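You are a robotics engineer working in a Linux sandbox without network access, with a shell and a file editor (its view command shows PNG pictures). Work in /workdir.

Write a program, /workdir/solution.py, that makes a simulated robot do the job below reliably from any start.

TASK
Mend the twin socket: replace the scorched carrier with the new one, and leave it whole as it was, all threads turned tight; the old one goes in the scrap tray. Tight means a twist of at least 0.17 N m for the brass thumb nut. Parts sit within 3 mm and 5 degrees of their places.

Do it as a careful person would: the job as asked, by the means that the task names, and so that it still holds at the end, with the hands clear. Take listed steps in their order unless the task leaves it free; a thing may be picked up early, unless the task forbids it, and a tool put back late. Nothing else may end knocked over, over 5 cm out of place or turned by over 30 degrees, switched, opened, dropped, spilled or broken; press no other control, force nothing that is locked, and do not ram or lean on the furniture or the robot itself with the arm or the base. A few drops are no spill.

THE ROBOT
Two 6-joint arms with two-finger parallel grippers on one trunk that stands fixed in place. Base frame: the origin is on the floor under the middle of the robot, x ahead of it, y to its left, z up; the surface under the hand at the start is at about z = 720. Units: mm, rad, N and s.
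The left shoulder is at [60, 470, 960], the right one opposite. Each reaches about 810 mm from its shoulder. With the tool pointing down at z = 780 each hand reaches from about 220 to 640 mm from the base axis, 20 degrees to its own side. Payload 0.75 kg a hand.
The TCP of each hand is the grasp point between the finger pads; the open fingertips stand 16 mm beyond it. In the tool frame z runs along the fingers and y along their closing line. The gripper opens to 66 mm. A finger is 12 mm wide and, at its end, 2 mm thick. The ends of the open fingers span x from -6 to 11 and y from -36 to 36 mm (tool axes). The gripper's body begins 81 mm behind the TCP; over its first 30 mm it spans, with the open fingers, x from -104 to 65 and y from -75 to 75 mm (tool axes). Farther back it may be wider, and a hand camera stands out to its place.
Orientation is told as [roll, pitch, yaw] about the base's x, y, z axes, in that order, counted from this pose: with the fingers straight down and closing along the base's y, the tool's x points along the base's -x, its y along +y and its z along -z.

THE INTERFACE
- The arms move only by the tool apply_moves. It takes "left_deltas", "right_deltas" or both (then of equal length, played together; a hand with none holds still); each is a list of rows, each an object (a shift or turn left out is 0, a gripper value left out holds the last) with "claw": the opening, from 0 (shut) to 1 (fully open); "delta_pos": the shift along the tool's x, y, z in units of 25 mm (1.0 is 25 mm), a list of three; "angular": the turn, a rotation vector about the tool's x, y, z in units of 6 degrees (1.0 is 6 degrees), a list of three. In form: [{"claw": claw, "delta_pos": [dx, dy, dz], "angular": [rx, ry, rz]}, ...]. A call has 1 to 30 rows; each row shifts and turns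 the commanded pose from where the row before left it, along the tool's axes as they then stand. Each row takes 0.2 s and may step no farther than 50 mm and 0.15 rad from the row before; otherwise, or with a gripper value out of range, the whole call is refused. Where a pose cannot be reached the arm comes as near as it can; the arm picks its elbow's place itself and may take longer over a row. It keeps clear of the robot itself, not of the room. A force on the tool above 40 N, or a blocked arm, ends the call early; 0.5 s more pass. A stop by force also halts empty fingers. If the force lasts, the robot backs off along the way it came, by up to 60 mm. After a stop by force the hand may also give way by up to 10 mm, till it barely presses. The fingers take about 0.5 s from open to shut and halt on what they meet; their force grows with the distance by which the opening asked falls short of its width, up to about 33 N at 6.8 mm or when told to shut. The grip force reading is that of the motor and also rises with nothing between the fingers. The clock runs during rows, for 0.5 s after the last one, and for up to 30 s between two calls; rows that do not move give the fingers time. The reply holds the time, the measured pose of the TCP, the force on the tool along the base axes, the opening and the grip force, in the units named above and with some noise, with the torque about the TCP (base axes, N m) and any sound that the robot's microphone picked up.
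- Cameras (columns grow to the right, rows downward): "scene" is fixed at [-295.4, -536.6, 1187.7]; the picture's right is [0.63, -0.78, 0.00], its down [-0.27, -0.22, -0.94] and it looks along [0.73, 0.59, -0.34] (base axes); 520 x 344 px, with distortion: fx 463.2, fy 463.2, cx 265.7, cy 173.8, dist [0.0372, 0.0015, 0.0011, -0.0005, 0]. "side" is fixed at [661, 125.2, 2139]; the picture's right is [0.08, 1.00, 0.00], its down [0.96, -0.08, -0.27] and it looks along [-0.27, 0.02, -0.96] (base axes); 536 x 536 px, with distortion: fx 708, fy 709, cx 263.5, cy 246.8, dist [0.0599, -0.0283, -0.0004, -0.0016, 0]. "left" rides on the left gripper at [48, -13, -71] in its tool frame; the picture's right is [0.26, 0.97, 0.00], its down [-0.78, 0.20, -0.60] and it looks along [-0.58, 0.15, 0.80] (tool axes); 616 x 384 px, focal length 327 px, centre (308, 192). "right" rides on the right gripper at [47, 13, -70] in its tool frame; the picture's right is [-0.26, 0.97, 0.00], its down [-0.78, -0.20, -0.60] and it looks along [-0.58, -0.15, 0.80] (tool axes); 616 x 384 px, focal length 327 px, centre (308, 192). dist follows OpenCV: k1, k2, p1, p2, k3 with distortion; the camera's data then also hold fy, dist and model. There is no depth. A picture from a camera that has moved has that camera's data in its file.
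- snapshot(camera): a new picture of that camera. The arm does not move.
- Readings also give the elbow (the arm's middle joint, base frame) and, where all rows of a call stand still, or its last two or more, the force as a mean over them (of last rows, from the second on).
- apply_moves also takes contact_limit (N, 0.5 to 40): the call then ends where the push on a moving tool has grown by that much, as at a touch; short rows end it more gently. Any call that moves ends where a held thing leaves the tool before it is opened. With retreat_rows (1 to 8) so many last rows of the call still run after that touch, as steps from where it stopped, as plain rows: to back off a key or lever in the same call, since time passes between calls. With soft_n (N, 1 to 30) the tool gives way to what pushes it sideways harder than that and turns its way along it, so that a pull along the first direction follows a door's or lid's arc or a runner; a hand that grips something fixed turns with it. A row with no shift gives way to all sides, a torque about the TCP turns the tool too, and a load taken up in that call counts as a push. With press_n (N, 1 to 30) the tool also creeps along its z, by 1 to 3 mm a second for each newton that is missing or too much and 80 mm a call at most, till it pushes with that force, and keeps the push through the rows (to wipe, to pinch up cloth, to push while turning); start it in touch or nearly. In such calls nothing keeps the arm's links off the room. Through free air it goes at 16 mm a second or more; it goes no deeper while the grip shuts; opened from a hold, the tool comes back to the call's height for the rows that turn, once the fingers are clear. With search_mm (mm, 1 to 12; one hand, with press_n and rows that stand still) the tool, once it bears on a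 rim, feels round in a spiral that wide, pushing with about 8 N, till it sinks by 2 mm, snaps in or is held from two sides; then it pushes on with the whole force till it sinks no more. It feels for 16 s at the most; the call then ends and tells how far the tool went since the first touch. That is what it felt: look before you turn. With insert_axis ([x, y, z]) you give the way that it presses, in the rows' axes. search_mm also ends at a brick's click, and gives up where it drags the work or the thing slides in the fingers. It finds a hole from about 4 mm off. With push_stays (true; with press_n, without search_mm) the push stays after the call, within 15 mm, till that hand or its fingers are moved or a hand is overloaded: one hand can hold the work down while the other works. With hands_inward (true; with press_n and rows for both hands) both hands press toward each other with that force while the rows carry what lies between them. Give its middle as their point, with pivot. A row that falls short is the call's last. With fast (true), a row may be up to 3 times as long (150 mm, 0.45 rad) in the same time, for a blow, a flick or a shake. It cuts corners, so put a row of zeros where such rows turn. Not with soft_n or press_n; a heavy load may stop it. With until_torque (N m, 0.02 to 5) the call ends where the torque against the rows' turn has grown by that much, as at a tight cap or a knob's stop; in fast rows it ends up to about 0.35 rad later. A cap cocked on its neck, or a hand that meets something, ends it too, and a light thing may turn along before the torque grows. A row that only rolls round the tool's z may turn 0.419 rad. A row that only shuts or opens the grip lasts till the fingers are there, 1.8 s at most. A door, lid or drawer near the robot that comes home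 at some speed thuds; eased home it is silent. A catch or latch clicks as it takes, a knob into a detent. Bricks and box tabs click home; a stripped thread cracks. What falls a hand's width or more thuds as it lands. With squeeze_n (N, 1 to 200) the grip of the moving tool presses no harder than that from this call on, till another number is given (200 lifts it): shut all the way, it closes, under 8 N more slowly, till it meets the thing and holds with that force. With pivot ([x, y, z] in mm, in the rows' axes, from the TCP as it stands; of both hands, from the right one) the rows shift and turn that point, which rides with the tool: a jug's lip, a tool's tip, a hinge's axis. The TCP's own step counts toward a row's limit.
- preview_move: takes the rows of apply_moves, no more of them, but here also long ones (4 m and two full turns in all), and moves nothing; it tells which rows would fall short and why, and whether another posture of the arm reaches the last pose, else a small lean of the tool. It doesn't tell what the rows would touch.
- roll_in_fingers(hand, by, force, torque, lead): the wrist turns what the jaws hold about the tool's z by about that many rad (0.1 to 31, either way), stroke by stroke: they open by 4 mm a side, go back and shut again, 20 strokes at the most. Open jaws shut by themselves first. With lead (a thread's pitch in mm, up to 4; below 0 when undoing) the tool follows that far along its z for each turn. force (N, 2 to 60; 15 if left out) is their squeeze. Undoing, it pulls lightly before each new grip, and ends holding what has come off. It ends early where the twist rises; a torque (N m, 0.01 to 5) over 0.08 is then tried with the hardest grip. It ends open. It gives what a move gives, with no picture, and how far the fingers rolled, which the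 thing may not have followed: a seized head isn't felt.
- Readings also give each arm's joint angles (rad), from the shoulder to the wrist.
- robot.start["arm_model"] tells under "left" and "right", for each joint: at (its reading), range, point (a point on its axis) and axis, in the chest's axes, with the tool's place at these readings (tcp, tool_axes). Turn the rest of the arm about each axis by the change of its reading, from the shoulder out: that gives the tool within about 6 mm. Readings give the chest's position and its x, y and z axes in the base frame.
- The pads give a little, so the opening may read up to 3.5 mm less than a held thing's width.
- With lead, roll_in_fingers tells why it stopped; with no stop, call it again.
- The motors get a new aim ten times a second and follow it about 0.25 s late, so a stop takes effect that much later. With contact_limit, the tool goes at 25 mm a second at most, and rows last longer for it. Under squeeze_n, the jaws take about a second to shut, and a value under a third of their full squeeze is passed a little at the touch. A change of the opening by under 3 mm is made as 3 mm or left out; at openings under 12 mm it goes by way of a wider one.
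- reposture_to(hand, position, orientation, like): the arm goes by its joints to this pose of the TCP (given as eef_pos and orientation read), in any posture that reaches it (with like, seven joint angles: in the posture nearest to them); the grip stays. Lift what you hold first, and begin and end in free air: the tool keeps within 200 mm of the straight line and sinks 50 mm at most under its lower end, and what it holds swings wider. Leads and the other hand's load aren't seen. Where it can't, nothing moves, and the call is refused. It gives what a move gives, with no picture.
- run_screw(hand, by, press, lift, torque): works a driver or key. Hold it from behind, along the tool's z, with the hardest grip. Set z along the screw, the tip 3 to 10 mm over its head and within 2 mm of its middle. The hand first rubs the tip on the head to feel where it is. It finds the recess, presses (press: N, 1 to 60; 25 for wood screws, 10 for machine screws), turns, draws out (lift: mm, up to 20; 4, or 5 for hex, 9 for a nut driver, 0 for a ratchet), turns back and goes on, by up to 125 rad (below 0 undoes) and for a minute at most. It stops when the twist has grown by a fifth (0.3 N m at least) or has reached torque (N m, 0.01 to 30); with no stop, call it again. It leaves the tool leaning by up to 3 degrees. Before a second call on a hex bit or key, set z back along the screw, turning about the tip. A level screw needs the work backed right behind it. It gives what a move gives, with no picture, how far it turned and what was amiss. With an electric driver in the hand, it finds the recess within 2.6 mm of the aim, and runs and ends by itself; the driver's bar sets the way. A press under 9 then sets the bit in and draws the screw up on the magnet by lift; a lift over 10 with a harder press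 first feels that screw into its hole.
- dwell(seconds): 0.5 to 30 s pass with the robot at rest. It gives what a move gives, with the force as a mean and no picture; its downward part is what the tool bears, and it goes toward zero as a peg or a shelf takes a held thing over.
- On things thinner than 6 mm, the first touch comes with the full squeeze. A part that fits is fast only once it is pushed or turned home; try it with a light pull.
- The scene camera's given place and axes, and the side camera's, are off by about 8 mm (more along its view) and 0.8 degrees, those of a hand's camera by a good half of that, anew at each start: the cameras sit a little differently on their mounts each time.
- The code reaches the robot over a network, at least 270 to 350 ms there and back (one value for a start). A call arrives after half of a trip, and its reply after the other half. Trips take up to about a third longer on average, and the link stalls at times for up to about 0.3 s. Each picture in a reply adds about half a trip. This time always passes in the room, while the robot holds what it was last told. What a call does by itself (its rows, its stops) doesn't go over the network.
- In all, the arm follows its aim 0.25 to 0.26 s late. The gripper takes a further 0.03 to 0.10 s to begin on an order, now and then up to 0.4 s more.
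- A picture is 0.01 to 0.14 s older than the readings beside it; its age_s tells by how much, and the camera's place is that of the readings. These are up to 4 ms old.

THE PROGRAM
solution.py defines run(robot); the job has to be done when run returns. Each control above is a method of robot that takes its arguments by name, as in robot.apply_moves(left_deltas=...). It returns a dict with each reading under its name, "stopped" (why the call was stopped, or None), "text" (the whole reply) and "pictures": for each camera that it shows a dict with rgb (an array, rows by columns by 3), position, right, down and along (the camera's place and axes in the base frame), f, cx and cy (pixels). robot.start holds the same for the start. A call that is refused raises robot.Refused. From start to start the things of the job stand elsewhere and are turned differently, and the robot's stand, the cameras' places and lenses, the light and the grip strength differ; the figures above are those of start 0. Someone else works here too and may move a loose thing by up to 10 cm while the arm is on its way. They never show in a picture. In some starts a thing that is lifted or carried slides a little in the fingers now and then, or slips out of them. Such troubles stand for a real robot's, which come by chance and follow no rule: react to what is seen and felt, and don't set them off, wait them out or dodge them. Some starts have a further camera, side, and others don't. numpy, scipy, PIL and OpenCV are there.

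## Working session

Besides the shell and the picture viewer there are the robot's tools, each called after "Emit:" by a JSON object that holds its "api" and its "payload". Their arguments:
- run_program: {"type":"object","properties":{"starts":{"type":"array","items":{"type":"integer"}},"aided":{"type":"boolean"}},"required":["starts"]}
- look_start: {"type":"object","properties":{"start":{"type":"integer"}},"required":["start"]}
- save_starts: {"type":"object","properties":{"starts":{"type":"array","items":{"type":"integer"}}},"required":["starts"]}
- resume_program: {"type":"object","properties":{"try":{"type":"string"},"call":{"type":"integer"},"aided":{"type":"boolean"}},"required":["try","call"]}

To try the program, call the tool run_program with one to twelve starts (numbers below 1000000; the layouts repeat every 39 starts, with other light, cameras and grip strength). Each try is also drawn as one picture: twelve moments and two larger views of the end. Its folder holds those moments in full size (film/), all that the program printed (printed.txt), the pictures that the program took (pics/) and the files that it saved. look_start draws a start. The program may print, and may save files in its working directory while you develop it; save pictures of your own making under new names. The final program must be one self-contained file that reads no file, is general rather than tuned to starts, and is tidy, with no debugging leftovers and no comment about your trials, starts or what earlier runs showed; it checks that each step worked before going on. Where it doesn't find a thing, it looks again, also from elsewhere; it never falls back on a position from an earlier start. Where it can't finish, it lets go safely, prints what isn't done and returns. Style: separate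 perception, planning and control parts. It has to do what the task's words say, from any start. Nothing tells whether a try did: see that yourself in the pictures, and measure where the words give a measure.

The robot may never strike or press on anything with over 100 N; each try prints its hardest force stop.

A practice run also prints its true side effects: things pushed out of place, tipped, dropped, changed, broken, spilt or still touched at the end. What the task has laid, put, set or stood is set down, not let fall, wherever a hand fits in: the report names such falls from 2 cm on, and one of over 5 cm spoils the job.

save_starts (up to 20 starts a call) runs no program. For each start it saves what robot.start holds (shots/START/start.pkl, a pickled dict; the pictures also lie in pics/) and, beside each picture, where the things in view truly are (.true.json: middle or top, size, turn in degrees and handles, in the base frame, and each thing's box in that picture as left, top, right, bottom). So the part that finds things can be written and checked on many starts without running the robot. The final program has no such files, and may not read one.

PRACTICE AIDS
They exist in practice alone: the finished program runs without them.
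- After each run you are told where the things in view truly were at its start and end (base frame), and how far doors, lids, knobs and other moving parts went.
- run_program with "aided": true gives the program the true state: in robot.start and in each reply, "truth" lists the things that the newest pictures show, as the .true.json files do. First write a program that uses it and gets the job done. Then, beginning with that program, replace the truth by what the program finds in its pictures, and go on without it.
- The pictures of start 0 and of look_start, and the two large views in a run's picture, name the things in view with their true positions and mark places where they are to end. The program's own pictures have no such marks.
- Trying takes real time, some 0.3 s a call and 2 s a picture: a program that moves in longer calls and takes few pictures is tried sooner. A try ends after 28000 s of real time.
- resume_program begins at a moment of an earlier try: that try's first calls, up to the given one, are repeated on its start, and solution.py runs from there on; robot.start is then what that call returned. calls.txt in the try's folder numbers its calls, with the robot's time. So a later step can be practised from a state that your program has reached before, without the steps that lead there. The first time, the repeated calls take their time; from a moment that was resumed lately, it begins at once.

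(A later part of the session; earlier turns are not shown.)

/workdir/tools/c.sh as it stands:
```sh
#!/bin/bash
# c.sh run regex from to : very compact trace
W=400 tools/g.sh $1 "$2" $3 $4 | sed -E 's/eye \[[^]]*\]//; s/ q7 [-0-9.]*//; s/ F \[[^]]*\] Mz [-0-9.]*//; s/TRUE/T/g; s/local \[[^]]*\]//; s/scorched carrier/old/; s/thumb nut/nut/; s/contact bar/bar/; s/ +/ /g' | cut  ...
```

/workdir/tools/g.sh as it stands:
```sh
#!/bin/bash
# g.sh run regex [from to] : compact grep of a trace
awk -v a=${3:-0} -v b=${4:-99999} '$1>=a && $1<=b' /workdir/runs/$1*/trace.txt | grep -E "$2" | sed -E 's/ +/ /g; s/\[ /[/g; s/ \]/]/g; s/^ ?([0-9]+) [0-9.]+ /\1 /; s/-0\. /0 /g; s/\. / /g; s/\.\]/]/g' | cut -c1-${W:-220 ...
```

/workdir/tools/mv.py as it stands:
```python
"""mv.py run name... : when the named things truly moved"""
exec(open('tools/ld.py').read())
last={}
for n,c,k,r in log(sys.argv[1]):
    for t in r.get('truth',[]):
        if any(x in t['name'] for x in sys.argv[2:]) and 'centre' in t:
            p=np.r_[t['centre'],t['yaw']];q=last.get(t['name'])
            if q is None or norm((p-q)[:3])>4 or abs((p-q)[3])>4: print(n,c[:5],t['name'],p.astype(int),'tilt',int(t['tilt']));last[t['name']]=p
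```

View /tmp/m.png

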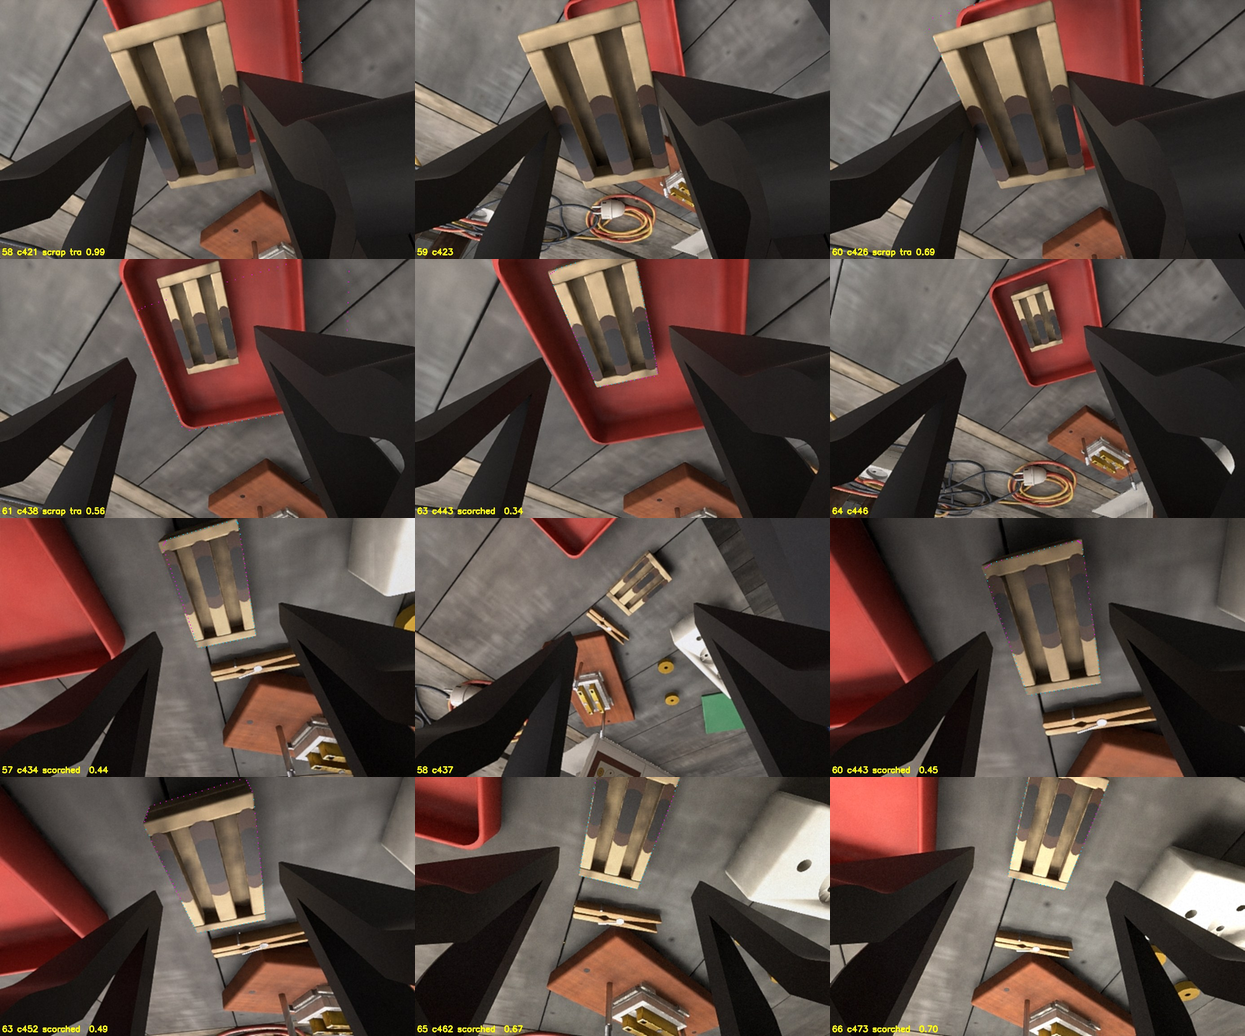

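```bash
cd /workdir; n=$(grep -m1 TROUBLE runs/040_start176/trace.txt | awk '{print $1}'); W=150 tools/c.sh 040_start176 "look|track|search|TROUBLE|identify|attitudes|plan" $((n-30)) $((n+60)) | grep -v "look.* at.* 10[0-9][0-9]" | head -44; tools/c.sh 040_start176 "STOP|travel" 1100 1200 | grep -B2 -A1 STOP
```

```text
725 search nut FAIL 0.38/100 d [0 0 0 0 0 0] T [412, 147, 726] y157 t0 err [-75.4 -3.6 0] -23.1
747 search nut ok 0.52/79 d [-78.5 -204.1 0.4 -2.9 10.8 30.3] A1 T [412, 147, 726] y157 t0 err [123.8 82 6.2] 7.3
751 look 102 l at [498.2 248.5 859.4] w 36.0
751 attitudes None:0,0,0,0 1:4,0,0,0 2:0,0,0,0
751 identify nut FAIL 0.32/102 d [0 0 0 0 0 0] A1 T [412, 147, 726] y157 t0 err [123.8 82 6.2] 7.3
751 !!! TROUBLE the nut was not where it had been
751 plan grasp (1059.84,left,[7.1 0 22]) lean 40
751 plan grasp (30.00,left,[0 0 25.2]) lean 0
754 look 103 l at [532.2 229.8 794.5] w 39.0
754 track nut FAIL 0.47/78 d [0 0 0 0 0 0] A1 T [412, 147, 726] y157 t0 err [123.8 82 6.2] 7.3
757 look 104 l at [497.8 249.3 929.7] w 39.0
757 search nut FAIL 0.37/100 d [0 0 0 0 0 0] A1 T [412, 147, 726] y157 t0 err [123.8 82 6.2] 7.3
759 look 105 l at [419.7 251.6 978.7] w 39.0
761 look 106 l at [526.4 323.1 981.6] w 39.0
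764 look 107 l at [482.3 202.2 981] w 39.0
764 search nut FAIL 0.36/100 d [0 0 0 0 0 0] A1 T [412, 147, 726] y157 t0 err [123.8 82 6.2] 7.3
771 search nut FAIL 0.36/100 d [0 0 0 0 0 0] A1 T [412, 147, 726] y157 t0 err [123.8 82 6.2] 7.3
791 search nut ok 0.41/100 d [-85.2 126.1 -16.6 18 11.7 -57.4] A1 T [412, 147, 726] y157 t0 err [174.2 -58.8 5.6] -52.5
795 look 119 l at [463.5 174.3 859.1] w 39.0
795 attitudes None:0,0,0,0 1:0,0,0,0 2:0,0,0,0
795 identify nut FAIL 0.36/101 d [0 0 0 0 0 0] A1 T [412, 147, 726] y157 t0 err [174.2 -58.8 5.6] -52.5
795 !!! TROUBLE the nut was not where it had been
795 plan grasp (1049.64,left,[7.1 0 22]) lean 40
795 plan grasp (33.75,left,[3.8 0 24.2]) lean 20
801 look 120 l at [585 95.6 794.4] w 39.0
801 track nut FAIL 0.33/92 d [0 0 0 0 0 0] A1 T [412, 147, 726] y157 t0 err [174.2 -58.8 5.6] -52.5
805 look 121 l at [462.9 174.5 930.1] w 39.0
805 search nut FAIL 0.45/84 d [0 0 0 0 0 0] A1 T [412, 147, 726] y157 t0 err [174.2 -58.8 5.6] -52.5
808 look 122 l at [437.6 143.6 980.2] w 39.0
810 look 123 l at [498.2 229.1 980.7] w 39.0
1161 travel 1 h 774 left [-0.3 -0.5 0.8] posture [334.9 1.4 -0.2] r at [280.3 -422.5 999.2] w 39.3
1163 travel 2 h 774 left [-0.3 -0.3 0.5] posture [527.5 1.3 -0] l at [559 506.9 859.5] w 36.0
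1165 STOP stopped in row 9 (left hand): the force on the tool passed its limit at 40 N (the readings are from after the stop); the commanded
1167 travel 1 h 783 left [-0.5 -0.1 -0] posture [349.6 1.5 0.2] l at [280.5 423.1 1000] w 36.0
```

```bash
cd /workdir; n=$(grep -m1 "TROUBLE.*left the tool" runs/040_start182/trace.txt | awk '{print $1}'); W=150 tools/c.sh 040_start182 "track|search|TROUBLE|identify|attitudes|plan|measure|lower|dip|stir|grip" $((n-3)) $((n+150)) | head -70; python3 tools/mv.py 040_start182 leaflet | head;  python3 tools/mv.py 040_start162 leaflet spares| head
```

```text
523 measure nut ok 0.85/47 d [0.7 -0.2 0 0.1 -0.2 0] T [388, 66, 739] y82 t0 err [-2.5 5.7 -0.5] -19.3
524 STOP stopped in row 7 (left hand): the held thing left the tool; the commanded pose is now the measured one
525 !!! TROUBLE stopped in row 7 (left hand): the held thing left the tool; the commanded pose is now the measured one
526 grip 66.0 l at [383.7 71.5 829.5] w 65.8
529 search nut FAIL d [0 0 0 0 0 0] T [365, -8, 726] y93 t0 err [20.1 80.4 0] -30.2
536 search nut FAIL d [0 0 0 0 0 0] T [365, -8, 726] y93 t0 err [20.1 80.4 0] -30.2
543 search nut ok 0.79/99 d [95.2 -33.9 0.5 1.6 -4.2 -158.4] A2 T [465, 139, 726] y169 t180 err [-6.5 2.6 0.4] -84.6
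546 attitudes None:22,22,22,22 1:1,4,7,14 2:34,34,34,34
546 identify nut ok 0.80/99 d [-2.4 2.3 0 -3.7 -0.7 179.2] A2 T [465, 139, 726] y169 t180 err [-4 4.9 0.6] -85.5
546 !!! TROUBLE the nut has slipped out
546 plan grasp (32.68,left,[5 -5 16]) lean 40
546 plan grasp (30.00,left,[0 0 19.2]) lean 0
548 grip 38.0 l at [459.6 142.9 784.2] w 37.6
549 track nut FAIL 0.06/96 d [0 0 0 0 0 0] A2 T [407, 92, 726] y173 t180 err [54 51.9 0.6] -89.5
551 search nut ok 0.42/92 d [-54.3 52.6 1.2 -0.7 7.5 -24.1] A2 T [407, 92, 726] y173 t180 err [-4.3 4.6 0] 65.8
554 attitudes None:23,23,23,23 1:5,7,2,8 2:36,35,34,36
554 identify nut ok 0.81/99 d [1.2 0.9 0.2 0.8 -7.2 -2.3] A2 T [407, 92, 726] y173 t180 err [-4.8 5.4 0.1] 64.3
554 !!! TROUBLE the nut was not where it had been
554 plan grasp (31.53,left,[7.1 0 16]) lean 40
554 plan grasp (30.06,left,[0 0 19.2]) lean 0
557 grip 38.0 l at [401.2 97.1 784.4] w 37.6
558 track nut ok 0.84/98 d [0.2 -0.1 -0.4 3.1 -0.2 -3.1] A2 T [407, 92, 726] y173 t180 err [-4.3 5.4 -0.3] 61.2
561 track nut ok 0.85/97 d [0.6 0.1 -0.4 0.9 -0.2 4.4] A2 T [407, 92, 726] y173 t180 err [-3.9 5.9 -0.8] 65.6
564 lower 2 left [2.1 -1.3 2.4 -8.4 -7.8 3.3] l at [404.8 96.6 740.8] w 37.6 
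571 grip 0 l at [402.8 98.1 738] w 22.2
573 measure nut ok 0.84/71 d [0.4 0.1 -0.3 0.2 0.7 -0] A2 T [406, 93, 737] y173 t180 err [-3.4 5.7 -1.5] 20.6
573 plan parking [276 -12 720] 
577 measure nut ok 0.88/71 d [-0.2 0.2 -0.4 0.2 -0.1 -0] A2 T [280, -16, 747] y173 t179 err [-4.8 5.3 -2.2] 20.6
583 lower 4 left [0.8 -2.5 -1.9 -12.6 -3.5 -1.6] l at [276.5 -14.7 737.7] w 22.2 A2 T [281, -20, 727] y173 t180 err [-4.2 5.3 -2.9] 20.5
585 grip 38.0 l at [276.8 -15.9 738.1] w 38.2
586 plan grasp (5.03,left,[7.1 0 16]) lean 40
590 grip 38.0 l at [284.7 -14.3 781.9] w 38.2
591 track nut ok 0.76/89 d [0.4 -0.3 0 0 0 0] 
594 track nut ok 0.74/90 d [0 0 0 0 0.1 0] 
596 lower 2 left [0.1 0.1 -0.4 2.3 -3.5 -1.4] l at [284.4 -13.3 735.6] w 38.2 
597 grip 0 l at [284.8 -13.8 735.3] w 22.3
599 measure nut ok 0.63/70 d [0.1 0.2 -0.6 0.3 1.7 0] A2 T [282, -20, 737] y173 t180 err [-4.4 5.9 -0.6] 20.3
599 plan parking [420 108 720] 
604 measure nut ok 0.61/67 d [0.4 0.1 0.7 0 2.3 0.2] A1 T [426, 96, 757] y156 t94 err [-6.3 12 -6.3] 74.6
610 lower 4 left [-0.7 1.4 -5.7 -2.8 -4.4 -1.9] l at [414 101.7 733.2] w 22.1 A1 T [426, 99, 732] y159 t96 err [-6 11.4 -5.7] 79.0
612 grip 38.0 l at [413.9 101.1 733.6] w 38.2
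613 plan grasp (31.41,left,[7.1 0 22]) lean 40
617 grip 38.0 l at [422.6 113.5 793.7] w 38.2
618 track nut ok 0.73/76 d [0.1 -1.8 0 0 0.1 0.9] A1 T [425, 97, 732] y146 t90 err [-4.1 11.4 0] 85.4
621 track nut ok 0.69/76 d [0 0.1 0 0 -0.1 -0] A1 T [425, 97, 732] y146 t90 err [-4.1 11.4 0] 73.9
625 lower 3 left [-0.4 -1.4 1.1 -0.5 -2.3 -1.3] l at [424.4 112.9 743.2] w 38.2 
629 grip 0 l at [424.8 114.5 742.7] w 22.1
631 measure nut ok 0.70/48 d [0 -0.3 0.7 0.2 -1 -0] A1 T [424, 98, 743] y146 t90 err [-3.9 10.6 0.8] -77.9
631 plan parking [336 516 720] 
637 measure nut ok 0.82/47 d [-0.2 0.2 0.4 0 -0.1 0] A0 T [342, 500, 747] y-60 t2 err [-6.3 16.1 -1.6] -22.1
643 lower 3 left [0.4 1 0.5 -9 -12.9 -8.8] l at [334.9 525.6 734.5] w 22.1 A0 T [342, 500, 729] y-60 t1 err [-5.5 16.5 -2.4] -22.3
645 grip 38.0 l at [333.7 525.3 734.8] w 37.8
649 attitudes None:30,30,30,30 1:0,0,12,0 2:10,11,10,11
649 identify nut ok 0.56/99 d [2.4 -0.2 0.1 2.7 0.2 3.9] T [342, 500, 726] y-60 t0 err [-5.6 14.4 0.1] -18.5
649 plan grasp (2.30,left,[0 0 21]) lean 0
649 plan grasp (2.29,left,[0 0 21]) lean 0
651 grip 36.0 l at [336.8 513.8 783.4] w 35.0
652 track nut ok 0.77/73 d [3.6 -0.2 -1.7 1.1 -1.6 -28.4] T [342, 500, 726] y-60 t0 err [-5.1 11.1 -1.6] -46.9
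652 !!! TROUBLE the nut has moved
652 plan grasp (2.84,left,[0 0 21]) lean 0
652 plan grasp (2.83,left,[0 0 21]) lean 0
654 grip 36.0 l at [333.9 512 779.5] w 35.0
655 track nut ok 0.82/74 d [-0.2 -0.4 0.6 -0.1 0.4 6.9] T [342, 500, 726] y-60 t0 err [-5.4 11.3 -1.1] -39.9
658 track nut ok 0.70/74 d [-0.3 -1.7 0 -2.3 0.4 -1.2] T [342, 500, 726] y-60 t0 err [-6.8 11.8 -1.2] -41.1
661 lower 2 left [1.3 -0.4 0.1 1.1 -4.6 0.1] l at [336.1 511.3 740] w 35.0 
664 grip 0 l at [334.8 511.7 740.1] w 23.8
666 measure nut ok 0.56/52 d [-0.1 0 0.1 -0.1 -0.1 0] T [343, 500, 739] y-60 t0 err [-6.6 11.7 -1.3] -40.8
670 measure nut ok 0.83/52 d [0 -0.4 0.3 -0.1 0 -0] T [289, 125, 816] y139 t2 err [-8.9 7.5 -0.8] -40.7
670 track socket ok 0.78/62 d [-0.6 0.2 0 0 0 -0.1] T [277, 185, 757] y-82 t0 err [-5.6 4.3 0.1] 0.2
673 measure nut ok 0.76/52 d [0.2 -0.2 0 -0.1 -0.2 0] T [288, 109, 802] y139 t1 err [-7.5 20.2 1.3] -40.7
1 repos leaflet [554 363 853 -97] tilt 0
547 apply leaflet [568 361 853 -92] tilt 0
616 apply leaflet [581 362 853 -90] tilt 0
619 apply leaflet [595 365 853 -87] tilt 0
624 apply leaflet [601 366 853 -85] tilt 0
1 repos spares board [326 345 723 -89] tilt 0
1 repos leaflet [ 563  381  853 -106] tilt 0
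243 apply leaflet [ 568  382  853 -105] tilt 0
245 apply leaflet [ 572  383  853 -104] tilt 0
```

```bash
cd /workdir && cat src/p0_geometry* src/p1_tracker*
```

```text
"""Mends the twin socket: swaps the scorched carrier for the new one and closes the socket again.

The program has five parts: geometry, perception, planning, control and the job itself.
Lengths are in mm, angles in rad, and poses are 4 x 4 matrices.
"""
import itertools
from contextlib import contextmanager, suppress
from functools import partial

import cv2
import numpy as np
from scipy.ndimage import map_coordinates
from scipy.spatial.transform import Rotation

# ======================================================================================
# Geometry
# ======================================================================================

TABLE = 720.
FINGERTIP = 17.
X, Y, UP = np.eye(3)
FINGERS_DOWN = np.diag([-1., 1., -1.])


def turn(vector):
    return cv2.Rodrigues(np.array(vector, float))[0]


def turn_vector(matrix):
    return Rotation.from_matrix(matrix).as_rotvec()


def nearest_turn(matrix):
    u, _, v = np.linalg.svd(matrix)
    return u @ v


def pose(position=(0, 0, 0), rotation=np.eye(3)):
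    T = np.eye(4)
    T[:3, :3], T[:3, 3] = rotation, position
    return T


def level(position, yaw=0.):
    return pose(position, turn(UP * yaw))


def yaw_of(T):
    return np.arctan2(T[1, 0], T[0, 0])


def on_table(T):
    return level(np.r_[T[:2, 3], TABLE], yaw_of(T))


def inverse(T):
    return pose(-T[:3, :3].T @ T[:3, 3], T[:3, :3].T)


def apply(T, points):
    return np.asarray(points) @ T[:3, :3].T + T[:3, 3]


def shifted(T, shift):
    return pose(T[:3, 3] + shift, T[:3, :3])


def gap(A, B):
    """The shift and the turn from A to B, in the base's axes."""
    return np.r_[B[:3, 3] - A[:3, 3], turn_vector(B[:3, :3] @ A[:3, :3].T)]


def stepped(T, step):
    """T moved by a shift and a turn in the base's axes."""
    return pose(T[:3, 3] + step[:3], turn(step[3:]) @ T[:3, :3])


def offset(A, B):
    """The shift and the turn from A to B, in A's axes."""
    return gap(np.eye(4), inverse(A) @ B)


def nudged(T, step):
    """T moved by a shift and a turn in its own axes."""
    return T @ pose(step[:3], turn(step[3:]))


def norm(vector):
    return np.linalg.norm(vector, axis=-1)


def unit(vector):
    return vector / (norm(vector)[..., None] + 1e-12)


def spread(shift, height, tilt, yaw):
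    """The covariance of a pose, from its standard deviations in mm and degrees."""
    return np.diag(np.r_[np.broadcast_to(shift, 2), height, np.radians(np.r_[np.broadcast_to(tilt, 2), yaw])] ** 2)


class Trouble(Exception):
    """A step did not work, but may when tried again."""


class DeadEnd(Exception):
    """The job cannot go on."""


# ======================================================================================
# Perception: fitting the outline of a model to a hand camera's picture
# ======================================================================================

# Colour channels; a shape names the one in which it is brighter than its surroundings.
# Metal may glare or look black, so on it any change of colour or brightness is an edge.
RED, WHITE, YELLOW, DARK, METAL, LIGHT = range(6)
CHANNELS = np.array([[1, -1, 0], [0, 0, .6], [.25, .5, -.75], [-.2, -.2, -.2], [.17, .33, -.5], [.2, .2, .2]], np.float32)

# Corners of convex pieces that cover one finger, with y counted from its pad.
FINGER_PIECES = [
    [(7.6, 0, 17.2), (7.6, 2.2, 17.2), (-2.3, 0, 16.4), (18.5, 24.3, -36), (-20.7, 5, -36), (-20, 24, -36), (15, 5, -36)],
    [(24, 0, -47), (24, 22, -47), (15, 32, -45), (-20, 32, -45), (-20, 3, -45), (20, 0, -55), (20, 30, -55)]]


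class View:
    """A picture of a hand camera."""

    def __init__(self, picture):
        self.rgb = np.asarray(picture['rgb'], np.float32)
        self.rows, self.columns = self.rgb.shape[:2]
        self.focal = picture['f']
        self.centre = np.array([picture['cx'], picture['cy']])
        axes = np.array([picture['right'], picture['down'], picture['along']], float).T
        self.stated = pose(picture['position'], nearest_turn(axes))
        self.planes = cv2.GaussianBlur(self.rgb, (0, 0), .7) @ CHANNELS.T
        self.blind = np.zeros((self.rows, self.columns), bool)
        self.eye = self.tool_read = None
        self.gradients = {}

    @property
    def camera(self):
        """The camera's pose in the base frame, as far as it is known now."""
        return self.eye.true(self.tool_read) @ inverse(self.eye.mount)

    def project(self, points):
        return points[..., :2] / np.maximum(points[..., 2:], 5.) * self.focal + self.centre

    def pixel(self, uv):
        return (np.clip(uv[..., 1] + .5, 0, self.rows - 1).astype(int),
                np.clip(uv[..., 0] + .5, 0, self.columns - 1).astype(int))

    def sees(self, uv, margin=3):
        inside = (uv > margin).all(-1) & (uv < np.array([self.columns, self.rows]) - 1 - margin).all(-1)
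        return inside & ~self.blind[self.pixel(uv)]

    def mask(self, corners):
        """Leaves out what lies behind a convex body, given by its corners in the camera's frame."""
        hull = cv2.convexHull(np.round(self.project(corners)).astype(np.int32))
        covered = cv2.fillConvexPoly(np.zeros(self.blind.shape, np.uint8), hull, 1)
        self.blind |= cv2.dilate(covered, np.ones((7, 7), np.uint8)) > 0

    def gradient(self, blur):
        if blur not in self.gradients:
            planes = [cv2.GaussianBlur(plane, (0, 0), blur) for plane in cv2.split(self.planes)]
            slopes = [[cv2.Sobel(plane, -1, 1, 0), cv2.Sobel(plane, -1, 0, 1)] for plane in planes]
            self.gradients[blur] = (np.array(slopes).transpose(0, 2, 3, 1) * (blur / 8)).astype(np.float16)
        return self.gradients[blur]


class Shape:
    """A piece of a model.

    edges(eye) gives rows of point, tangent and outward direction as seen from the eye;
    hides(points, eye) tells which points it covers. A shape that is 'sunk' into the one
    listed before it is not covered by that one.
    """
    channel, weight, step, solid, sunk = None, 1., 3., False, False

    def __init__(self, at=(0, 0, 0), **fields):
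        self.at = at if np.shape(at) == (4, 4) else pose(at)
        self.__dict__.update(fields)

    def segment(self, a, b, out):
        a, b = np.asarray(a, float), np.asarray(b, float)
        count = max(2, int(norm(b - a) / self.step))
        points = a + (b - a) * ((np.arange(count) + .5) / count)[:, None]
        return np.c_[points, np.tile(np.r_[unit(b - a), out], (count, 1))]

    def circle(self, height=0.):
        count = max(10, int(2 * np.pi * abs(self.radius) / self.step))
        angles = (np.arange(count) + .5) * 2 * np.pi / count
        out = np.c_[np.cos(angles), np.sin(angles), 0 * angles]
        return np.c_[out * self.radius + UP * height, np.cross(UP, out), out]


class Line(Shape):
    def edges(self, eye):
        return self.segment(self.a, self.b, self.out)


class Ring(Shape):
    """A round spot; with a radius below 0, a round gap in its channel."""

    def edges(self, eye):
        return self.circle()[:None if unit(eye)[2] > .2 else 0]


class Box(Shape):
    """Stands on its origin. Its edges are rounded, the upright ones by 'corner' more."""
    solid, rounding, corner = True, 0., 0.

    def edges(self, eye):
        middle = UP * self.size[2] / 2
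        half, eye = np.array(self.size) / 2 - self.rounding, eye - middle
        rows = [np.zeros((0, 9))]
        for a, sb, sc in itertools.product(range(3), (-1, 1), (-1, 1)):
            along, b, c = np.eye(3)[a], np.eye(3)[a - 2] * sb, np.eye(3)[a - 1] * sc
            extra = self.corner * (a == 2)
            point = (b + c) * (half - extra)
            facing = sum((eye - point) @ side > 0 for side in (b, c))
            if facing == 1 or (facing == 2 and self.channel == METAL and a != 2):
                out = unit(np.cross(along, eye - point) if facing == 1 else b + c)
                out *= np.sign(out @ (b + c))
                point = middle + point + out * (self.rounding + extra)
                reach = along * (half[a] - .7 - self.corner + extra)
                rows.append(self.segment(point - reach, point + reach, out))
        return np.vstack(rows)

    def hides(self, points, eye):
        half = np.array(self.size) / 2 - (.35 * self.rounding + .25)
        rays, points = eye - points + 1e-9, points - UP * self.size[2] / 2
        a, b = (-half - points) / rays, (half - points) / rays
        return np.maximum(np.minimum(a, b).max(1), 0) < np.minimum(np.maximum(a, b).min(1), 1)


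class Cylinder(Shape):
    """Stands on its origin. The far rim of a 'faint' one does not show."""
    solid, faint = True, False

    def edges(self, eye):
        foot, top = self.circle(), self.circle(self.height)
        near = foot[:, 6:] @ eye > self.radius
        rows = [top[near | (eye[2] > self.height)], foot[near | (eye[2] < 0 and not self.faint)]]
        if norm(eye[:2]) > 1.2 * self.radius:
            for side in (-1, 1):
                out = turn(UP * side * np.arccos(self.radius / norm(eye[:2]))) @ unit(eye * [1, 1, 0])
                rows.append(self.segment(out * self.radius, out * self.radius + UP * self.height, out))
        return np.vstack(rows)

    def hides(self, points, eye):
        rays = eye - points + 1e-9
        a, b = (.2 - points[:, 2]) / rays[:, 2], (self.height - .2 - points[:, 2]) / rays[:, 2]
        first, last = np.maximum(np.minimum(a, b), 0), np.minimum(np.maximum(a, b), 1)
        closest = np.clip(-(points * rays)[:, :2].sum(1) / norm(rays[:, :2]) ** 2, first, last)
        return (first < last) & (norm((points + rays * closest[:, None])[:, :2]) < self.radius - .2)


def moved(shapes, T):
    return [type(shape)(**{**shape.__dict__, 'at': T @ shape.at}) for shape in shapes]


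def contrast(channel, fall):
    """How much of an edge each point has; fall(channel) tells how a channel falls off outward there."""
    own, metal = fall(channel), channel == METAL
    return np.where(metal, np.hypot(own, .4 * fall(np.full_like(channel, LIGHT))), own) if metal.any() else own


class Outline:
    """The edge points of a model that the camera sees. T and the blockers are in the camera's frame."""

    def __init__(self, view, model, T, blockers=(), margin=3):
        eye, rows = inverse(T)[:3, 3], [np.zeros((0, 13))]
        body = -1
        for index, shape in enumerate(model):
            body = body if shape.sunk else index
            if shape.channel is not None:
                edges, R = shape.edges(apply(inverse(shape.at), eye)), shape.at[:3, :3]
                rows.append(np.c_[apply(shape.at, edges[:, :3]), edges[:, 3:6] @ R.T, edges[:, 6:] @ R.T,
                                  np.tile([shape.channel, shape.weight, index, body], (len(edges), 1))])
        rows = np.vstack(rows)
        keep = (apply(T, rows[:, :3])[:, 2] > 15) & view.sees(view.project(apply(T, rows[:, :3])), margin)
        for index, shape in enumerate(list(model) + moved(blockers, inverse(T))):
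            if shape.solid:
                local = inverse(shape.at)
                keep &= ~shape.hides(apply(local, rows[:, :3]), apply(local, eye)) | (rows[:, 11:] == index).any(1)
        rows = rows[keep]
        self.points, self.channel, self.weight = rows[:, :3], rows[:, 9].astype(int), rows[:, 10]
        self.shape = rows[:, 11].astype(int)
        self.uv = view.project(apply(T, self.points))
        self.along = unit(view.project(apply(T, self.points + .1 * rows[:, 3:6])) - self.uv)
        normal = self.along[:, ::-1] * [-1, 1]
        outward = view.project(apply(T, self.points + .1 * rows[:, 6:9])) - self.uv
        self.normal = normal * np.sign((outward * normal).sum(1, keepdims=True) + 1e-12)

    def peaks(self, view, reach):
        """The offsets along each normal at which the picture has a fitting edge, and how clear each is."""
        steps = np.arange(-reach - 1.5, reach + 2.)
        uv = (self.uv + np.array([-1.2, 0, 1.2])[:, None, None] * self.along)[:, :, None] + self.normal[:, None] * steps[:, None]

        def fall(channel):
            index = [uv[..., 1], uv[..., 0], np.broadcast_to(channel[:, None], uv.shape[:3])]
            return -np.diff(map_coordinates(view.planes, index, order=1, mode='nearest').mean(0)).T

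        drop = contrast(self.channel, fall).T
        a, b, c = drop[:, :-2], drop[:, 1:-1], drop[:, 2:]
        at = steps[1:-2] + .5 + np.clip(.5 * (a - c) / np.minimum(a - 2 * b + c, -1e-6), -.5, .5)
        seen = view.sees(self.uv[:, None] + self.normal[:, None] * at[..., None], 1)
        strength = np.where((b > a) & (b >= c) & (b > 0) & seen, b, 0)
        best = np.argsort(-strength, axis=1)[:, :3]
        at, strength = np.take_along_axis(at, best, 1), np.take_along_axis(strength, best, 1)
        return at, strength ** 2 / (strength ** 2 + 2.5 ** 2) * np.sqrt(strength / (strength[:, :1] + 1e-6))


class Fit:
    """A model's pose T in the camera, fitted to the picture's edges from a first guess.

    share is the part of the outline that lies on edges. info and pull are the curvature and
    the slope, at T, of the log likelihood that the picture gives.
    """

    def __init__(self, view, model, T, prior, doubt, blockers=(), swell=.6):
        self.T, self.share, self.count, self.score = T, 0., 0, -np.inf
        known = np.zeros((8, 8))
        known[:6, :6], known[6:, 6:] = np.linalg.inv(doubt), np.eye(2) / swell ** 2
        bloom = np.zeros(2)
        for scale in (5, 3, 1.8, 1.2, .9):
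            outline = Outline(view, model, T, blockers)
            if len(outline.points) < 8:
                return
            at, clear = outline.peaks(view, int(2.5 * scale + 2))
            blooms = np.c_[np.array([0, 1, 0, -1, 0, 1])[outline.channel], np.isin(outline.channel, (YELLOW, METAL))]
            weight = outline.weight / (4 * scale ** 2)
            for _ in range(3):
                points = apply(T, outline.points)
                miss = at - (((view.project(points) - outline.uv) * outline.normal).sum(1) + blooms @ bloom)[:, None]
                match = clear * np.exp(-.5 * (miss / scale) ** 2)
                match /= match.sum(1, keepdims=True) + .15
                across = outline.normal * view.focal / points[:, 2:]
                slope = np.c_[across, -(across * points[:, :2]).sum(1) / points[:, 2]] @ T[:3, :3]
                J = np.c_[slope, np.cross(outline.points, slope), blooms]
                H = (J.T * match.sum(1) * weight) @ J + known
                step = np.linalg.solve(H, J.T @ ((match * miss).sum(1) * weight) - known @ np.r_[offset(prior, T), bloom])
                T, bloom = nudged(T, step[:6]), bloom + step[6:]
        self.T, self.outline, self.count = T, outline, len(outline.points)
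        self.hit = (clear * np.exp(-.5 * (miss / 1.2) ** 2)).max(1)
        self.share = np.average(self.hit, weights=outline.weight)
        self.pull = known[:6, :6] @ offset(prior, T)
        self.doubt = np.linalg.inv(H)[:6, :6]
        self.info = np.linalg.inv(self.doubt) - known[:6, :6]
        self.score = (self.hit - .25) @ outline.weight - .5 * offset(prior, T) @ self.pull

    @property
    def good(self):
        return self.count >= 15 and self.share >= .5


def guesses(view, model, prior, doubt, blockers):
    """A few distinct poses near the prior whose outlines lie well on the picture's edges."""
    outline = Outline(view, model, prior, blockers, margin=-60)
    if len(outline.points) < 8:
        return []
    random = np.random.default_rng(0)
    some = random.permutation(len(outline.points))[:160]
    points, normal, root = outline.points[some], outline.normal[some], np.linalg.cholesky(doubt)

    def projected(samples):
        steps = samples @ root.T
        turned = np.einsum('kij,nj->kni', Rotation.from_rotvec(steps[:, 3:]).as_matrix(), points)
        return view.project(apply(prior, turned + steps[:, None, :3]))

    samples = random.normal(size=(2500, 6)) * random.uniform(.3, 1.4, (2500, 1))
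    for blur, jitter in ((6, .3), (4, .18), (2.5, .1), (2.5, 0)):
        uv = projected(samples)
        slopes, pixels = view.gradient(blur), view.pixel(uv)
        edge = np.maximum(contrast(outline.channel[some], lambda channel: -(slopes[(channel, *pixels)] * normal).sum(-1)), 0)
        rating = ((edge / (edge + 6) - .12) * view.sees(uv, 1)) @ outline.weight[some] - .15 * (samples ** 2).sum(1)
        samples = samples[np.argsort(-rating)[:40]]
        if jitter:
            noise = random.normal(size=(800, 6)) * jitter * random.uniform(.2, 1, (800, 1))
            samples = np.r_[samples, np.repeat(samples, 20, 0) + noise]
    uv, chosen = projected(samples), []
    for index in range(len(samples)):
        if all(np.abs(((uv[index] - uv[other]) * normal).sum(1)).mean() > 2.5 for other in chosen):
            chosen.append(index)
    return [nudged(prior, root @ samples[index]) for index in chosen[:3]]


def locate(view, model, prior, doubt, blockers=(), **options):
    """The best fit of a model near its prior pose in the camera; doubt is in the model's axes."""
    starts = [prior] + guesses(view, model, prior, doubt, blockers)
    return max((Fit(view, model, T, prior, doubt, blockers, **options) for T in starts), key=lambda fit: fit.score)
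```

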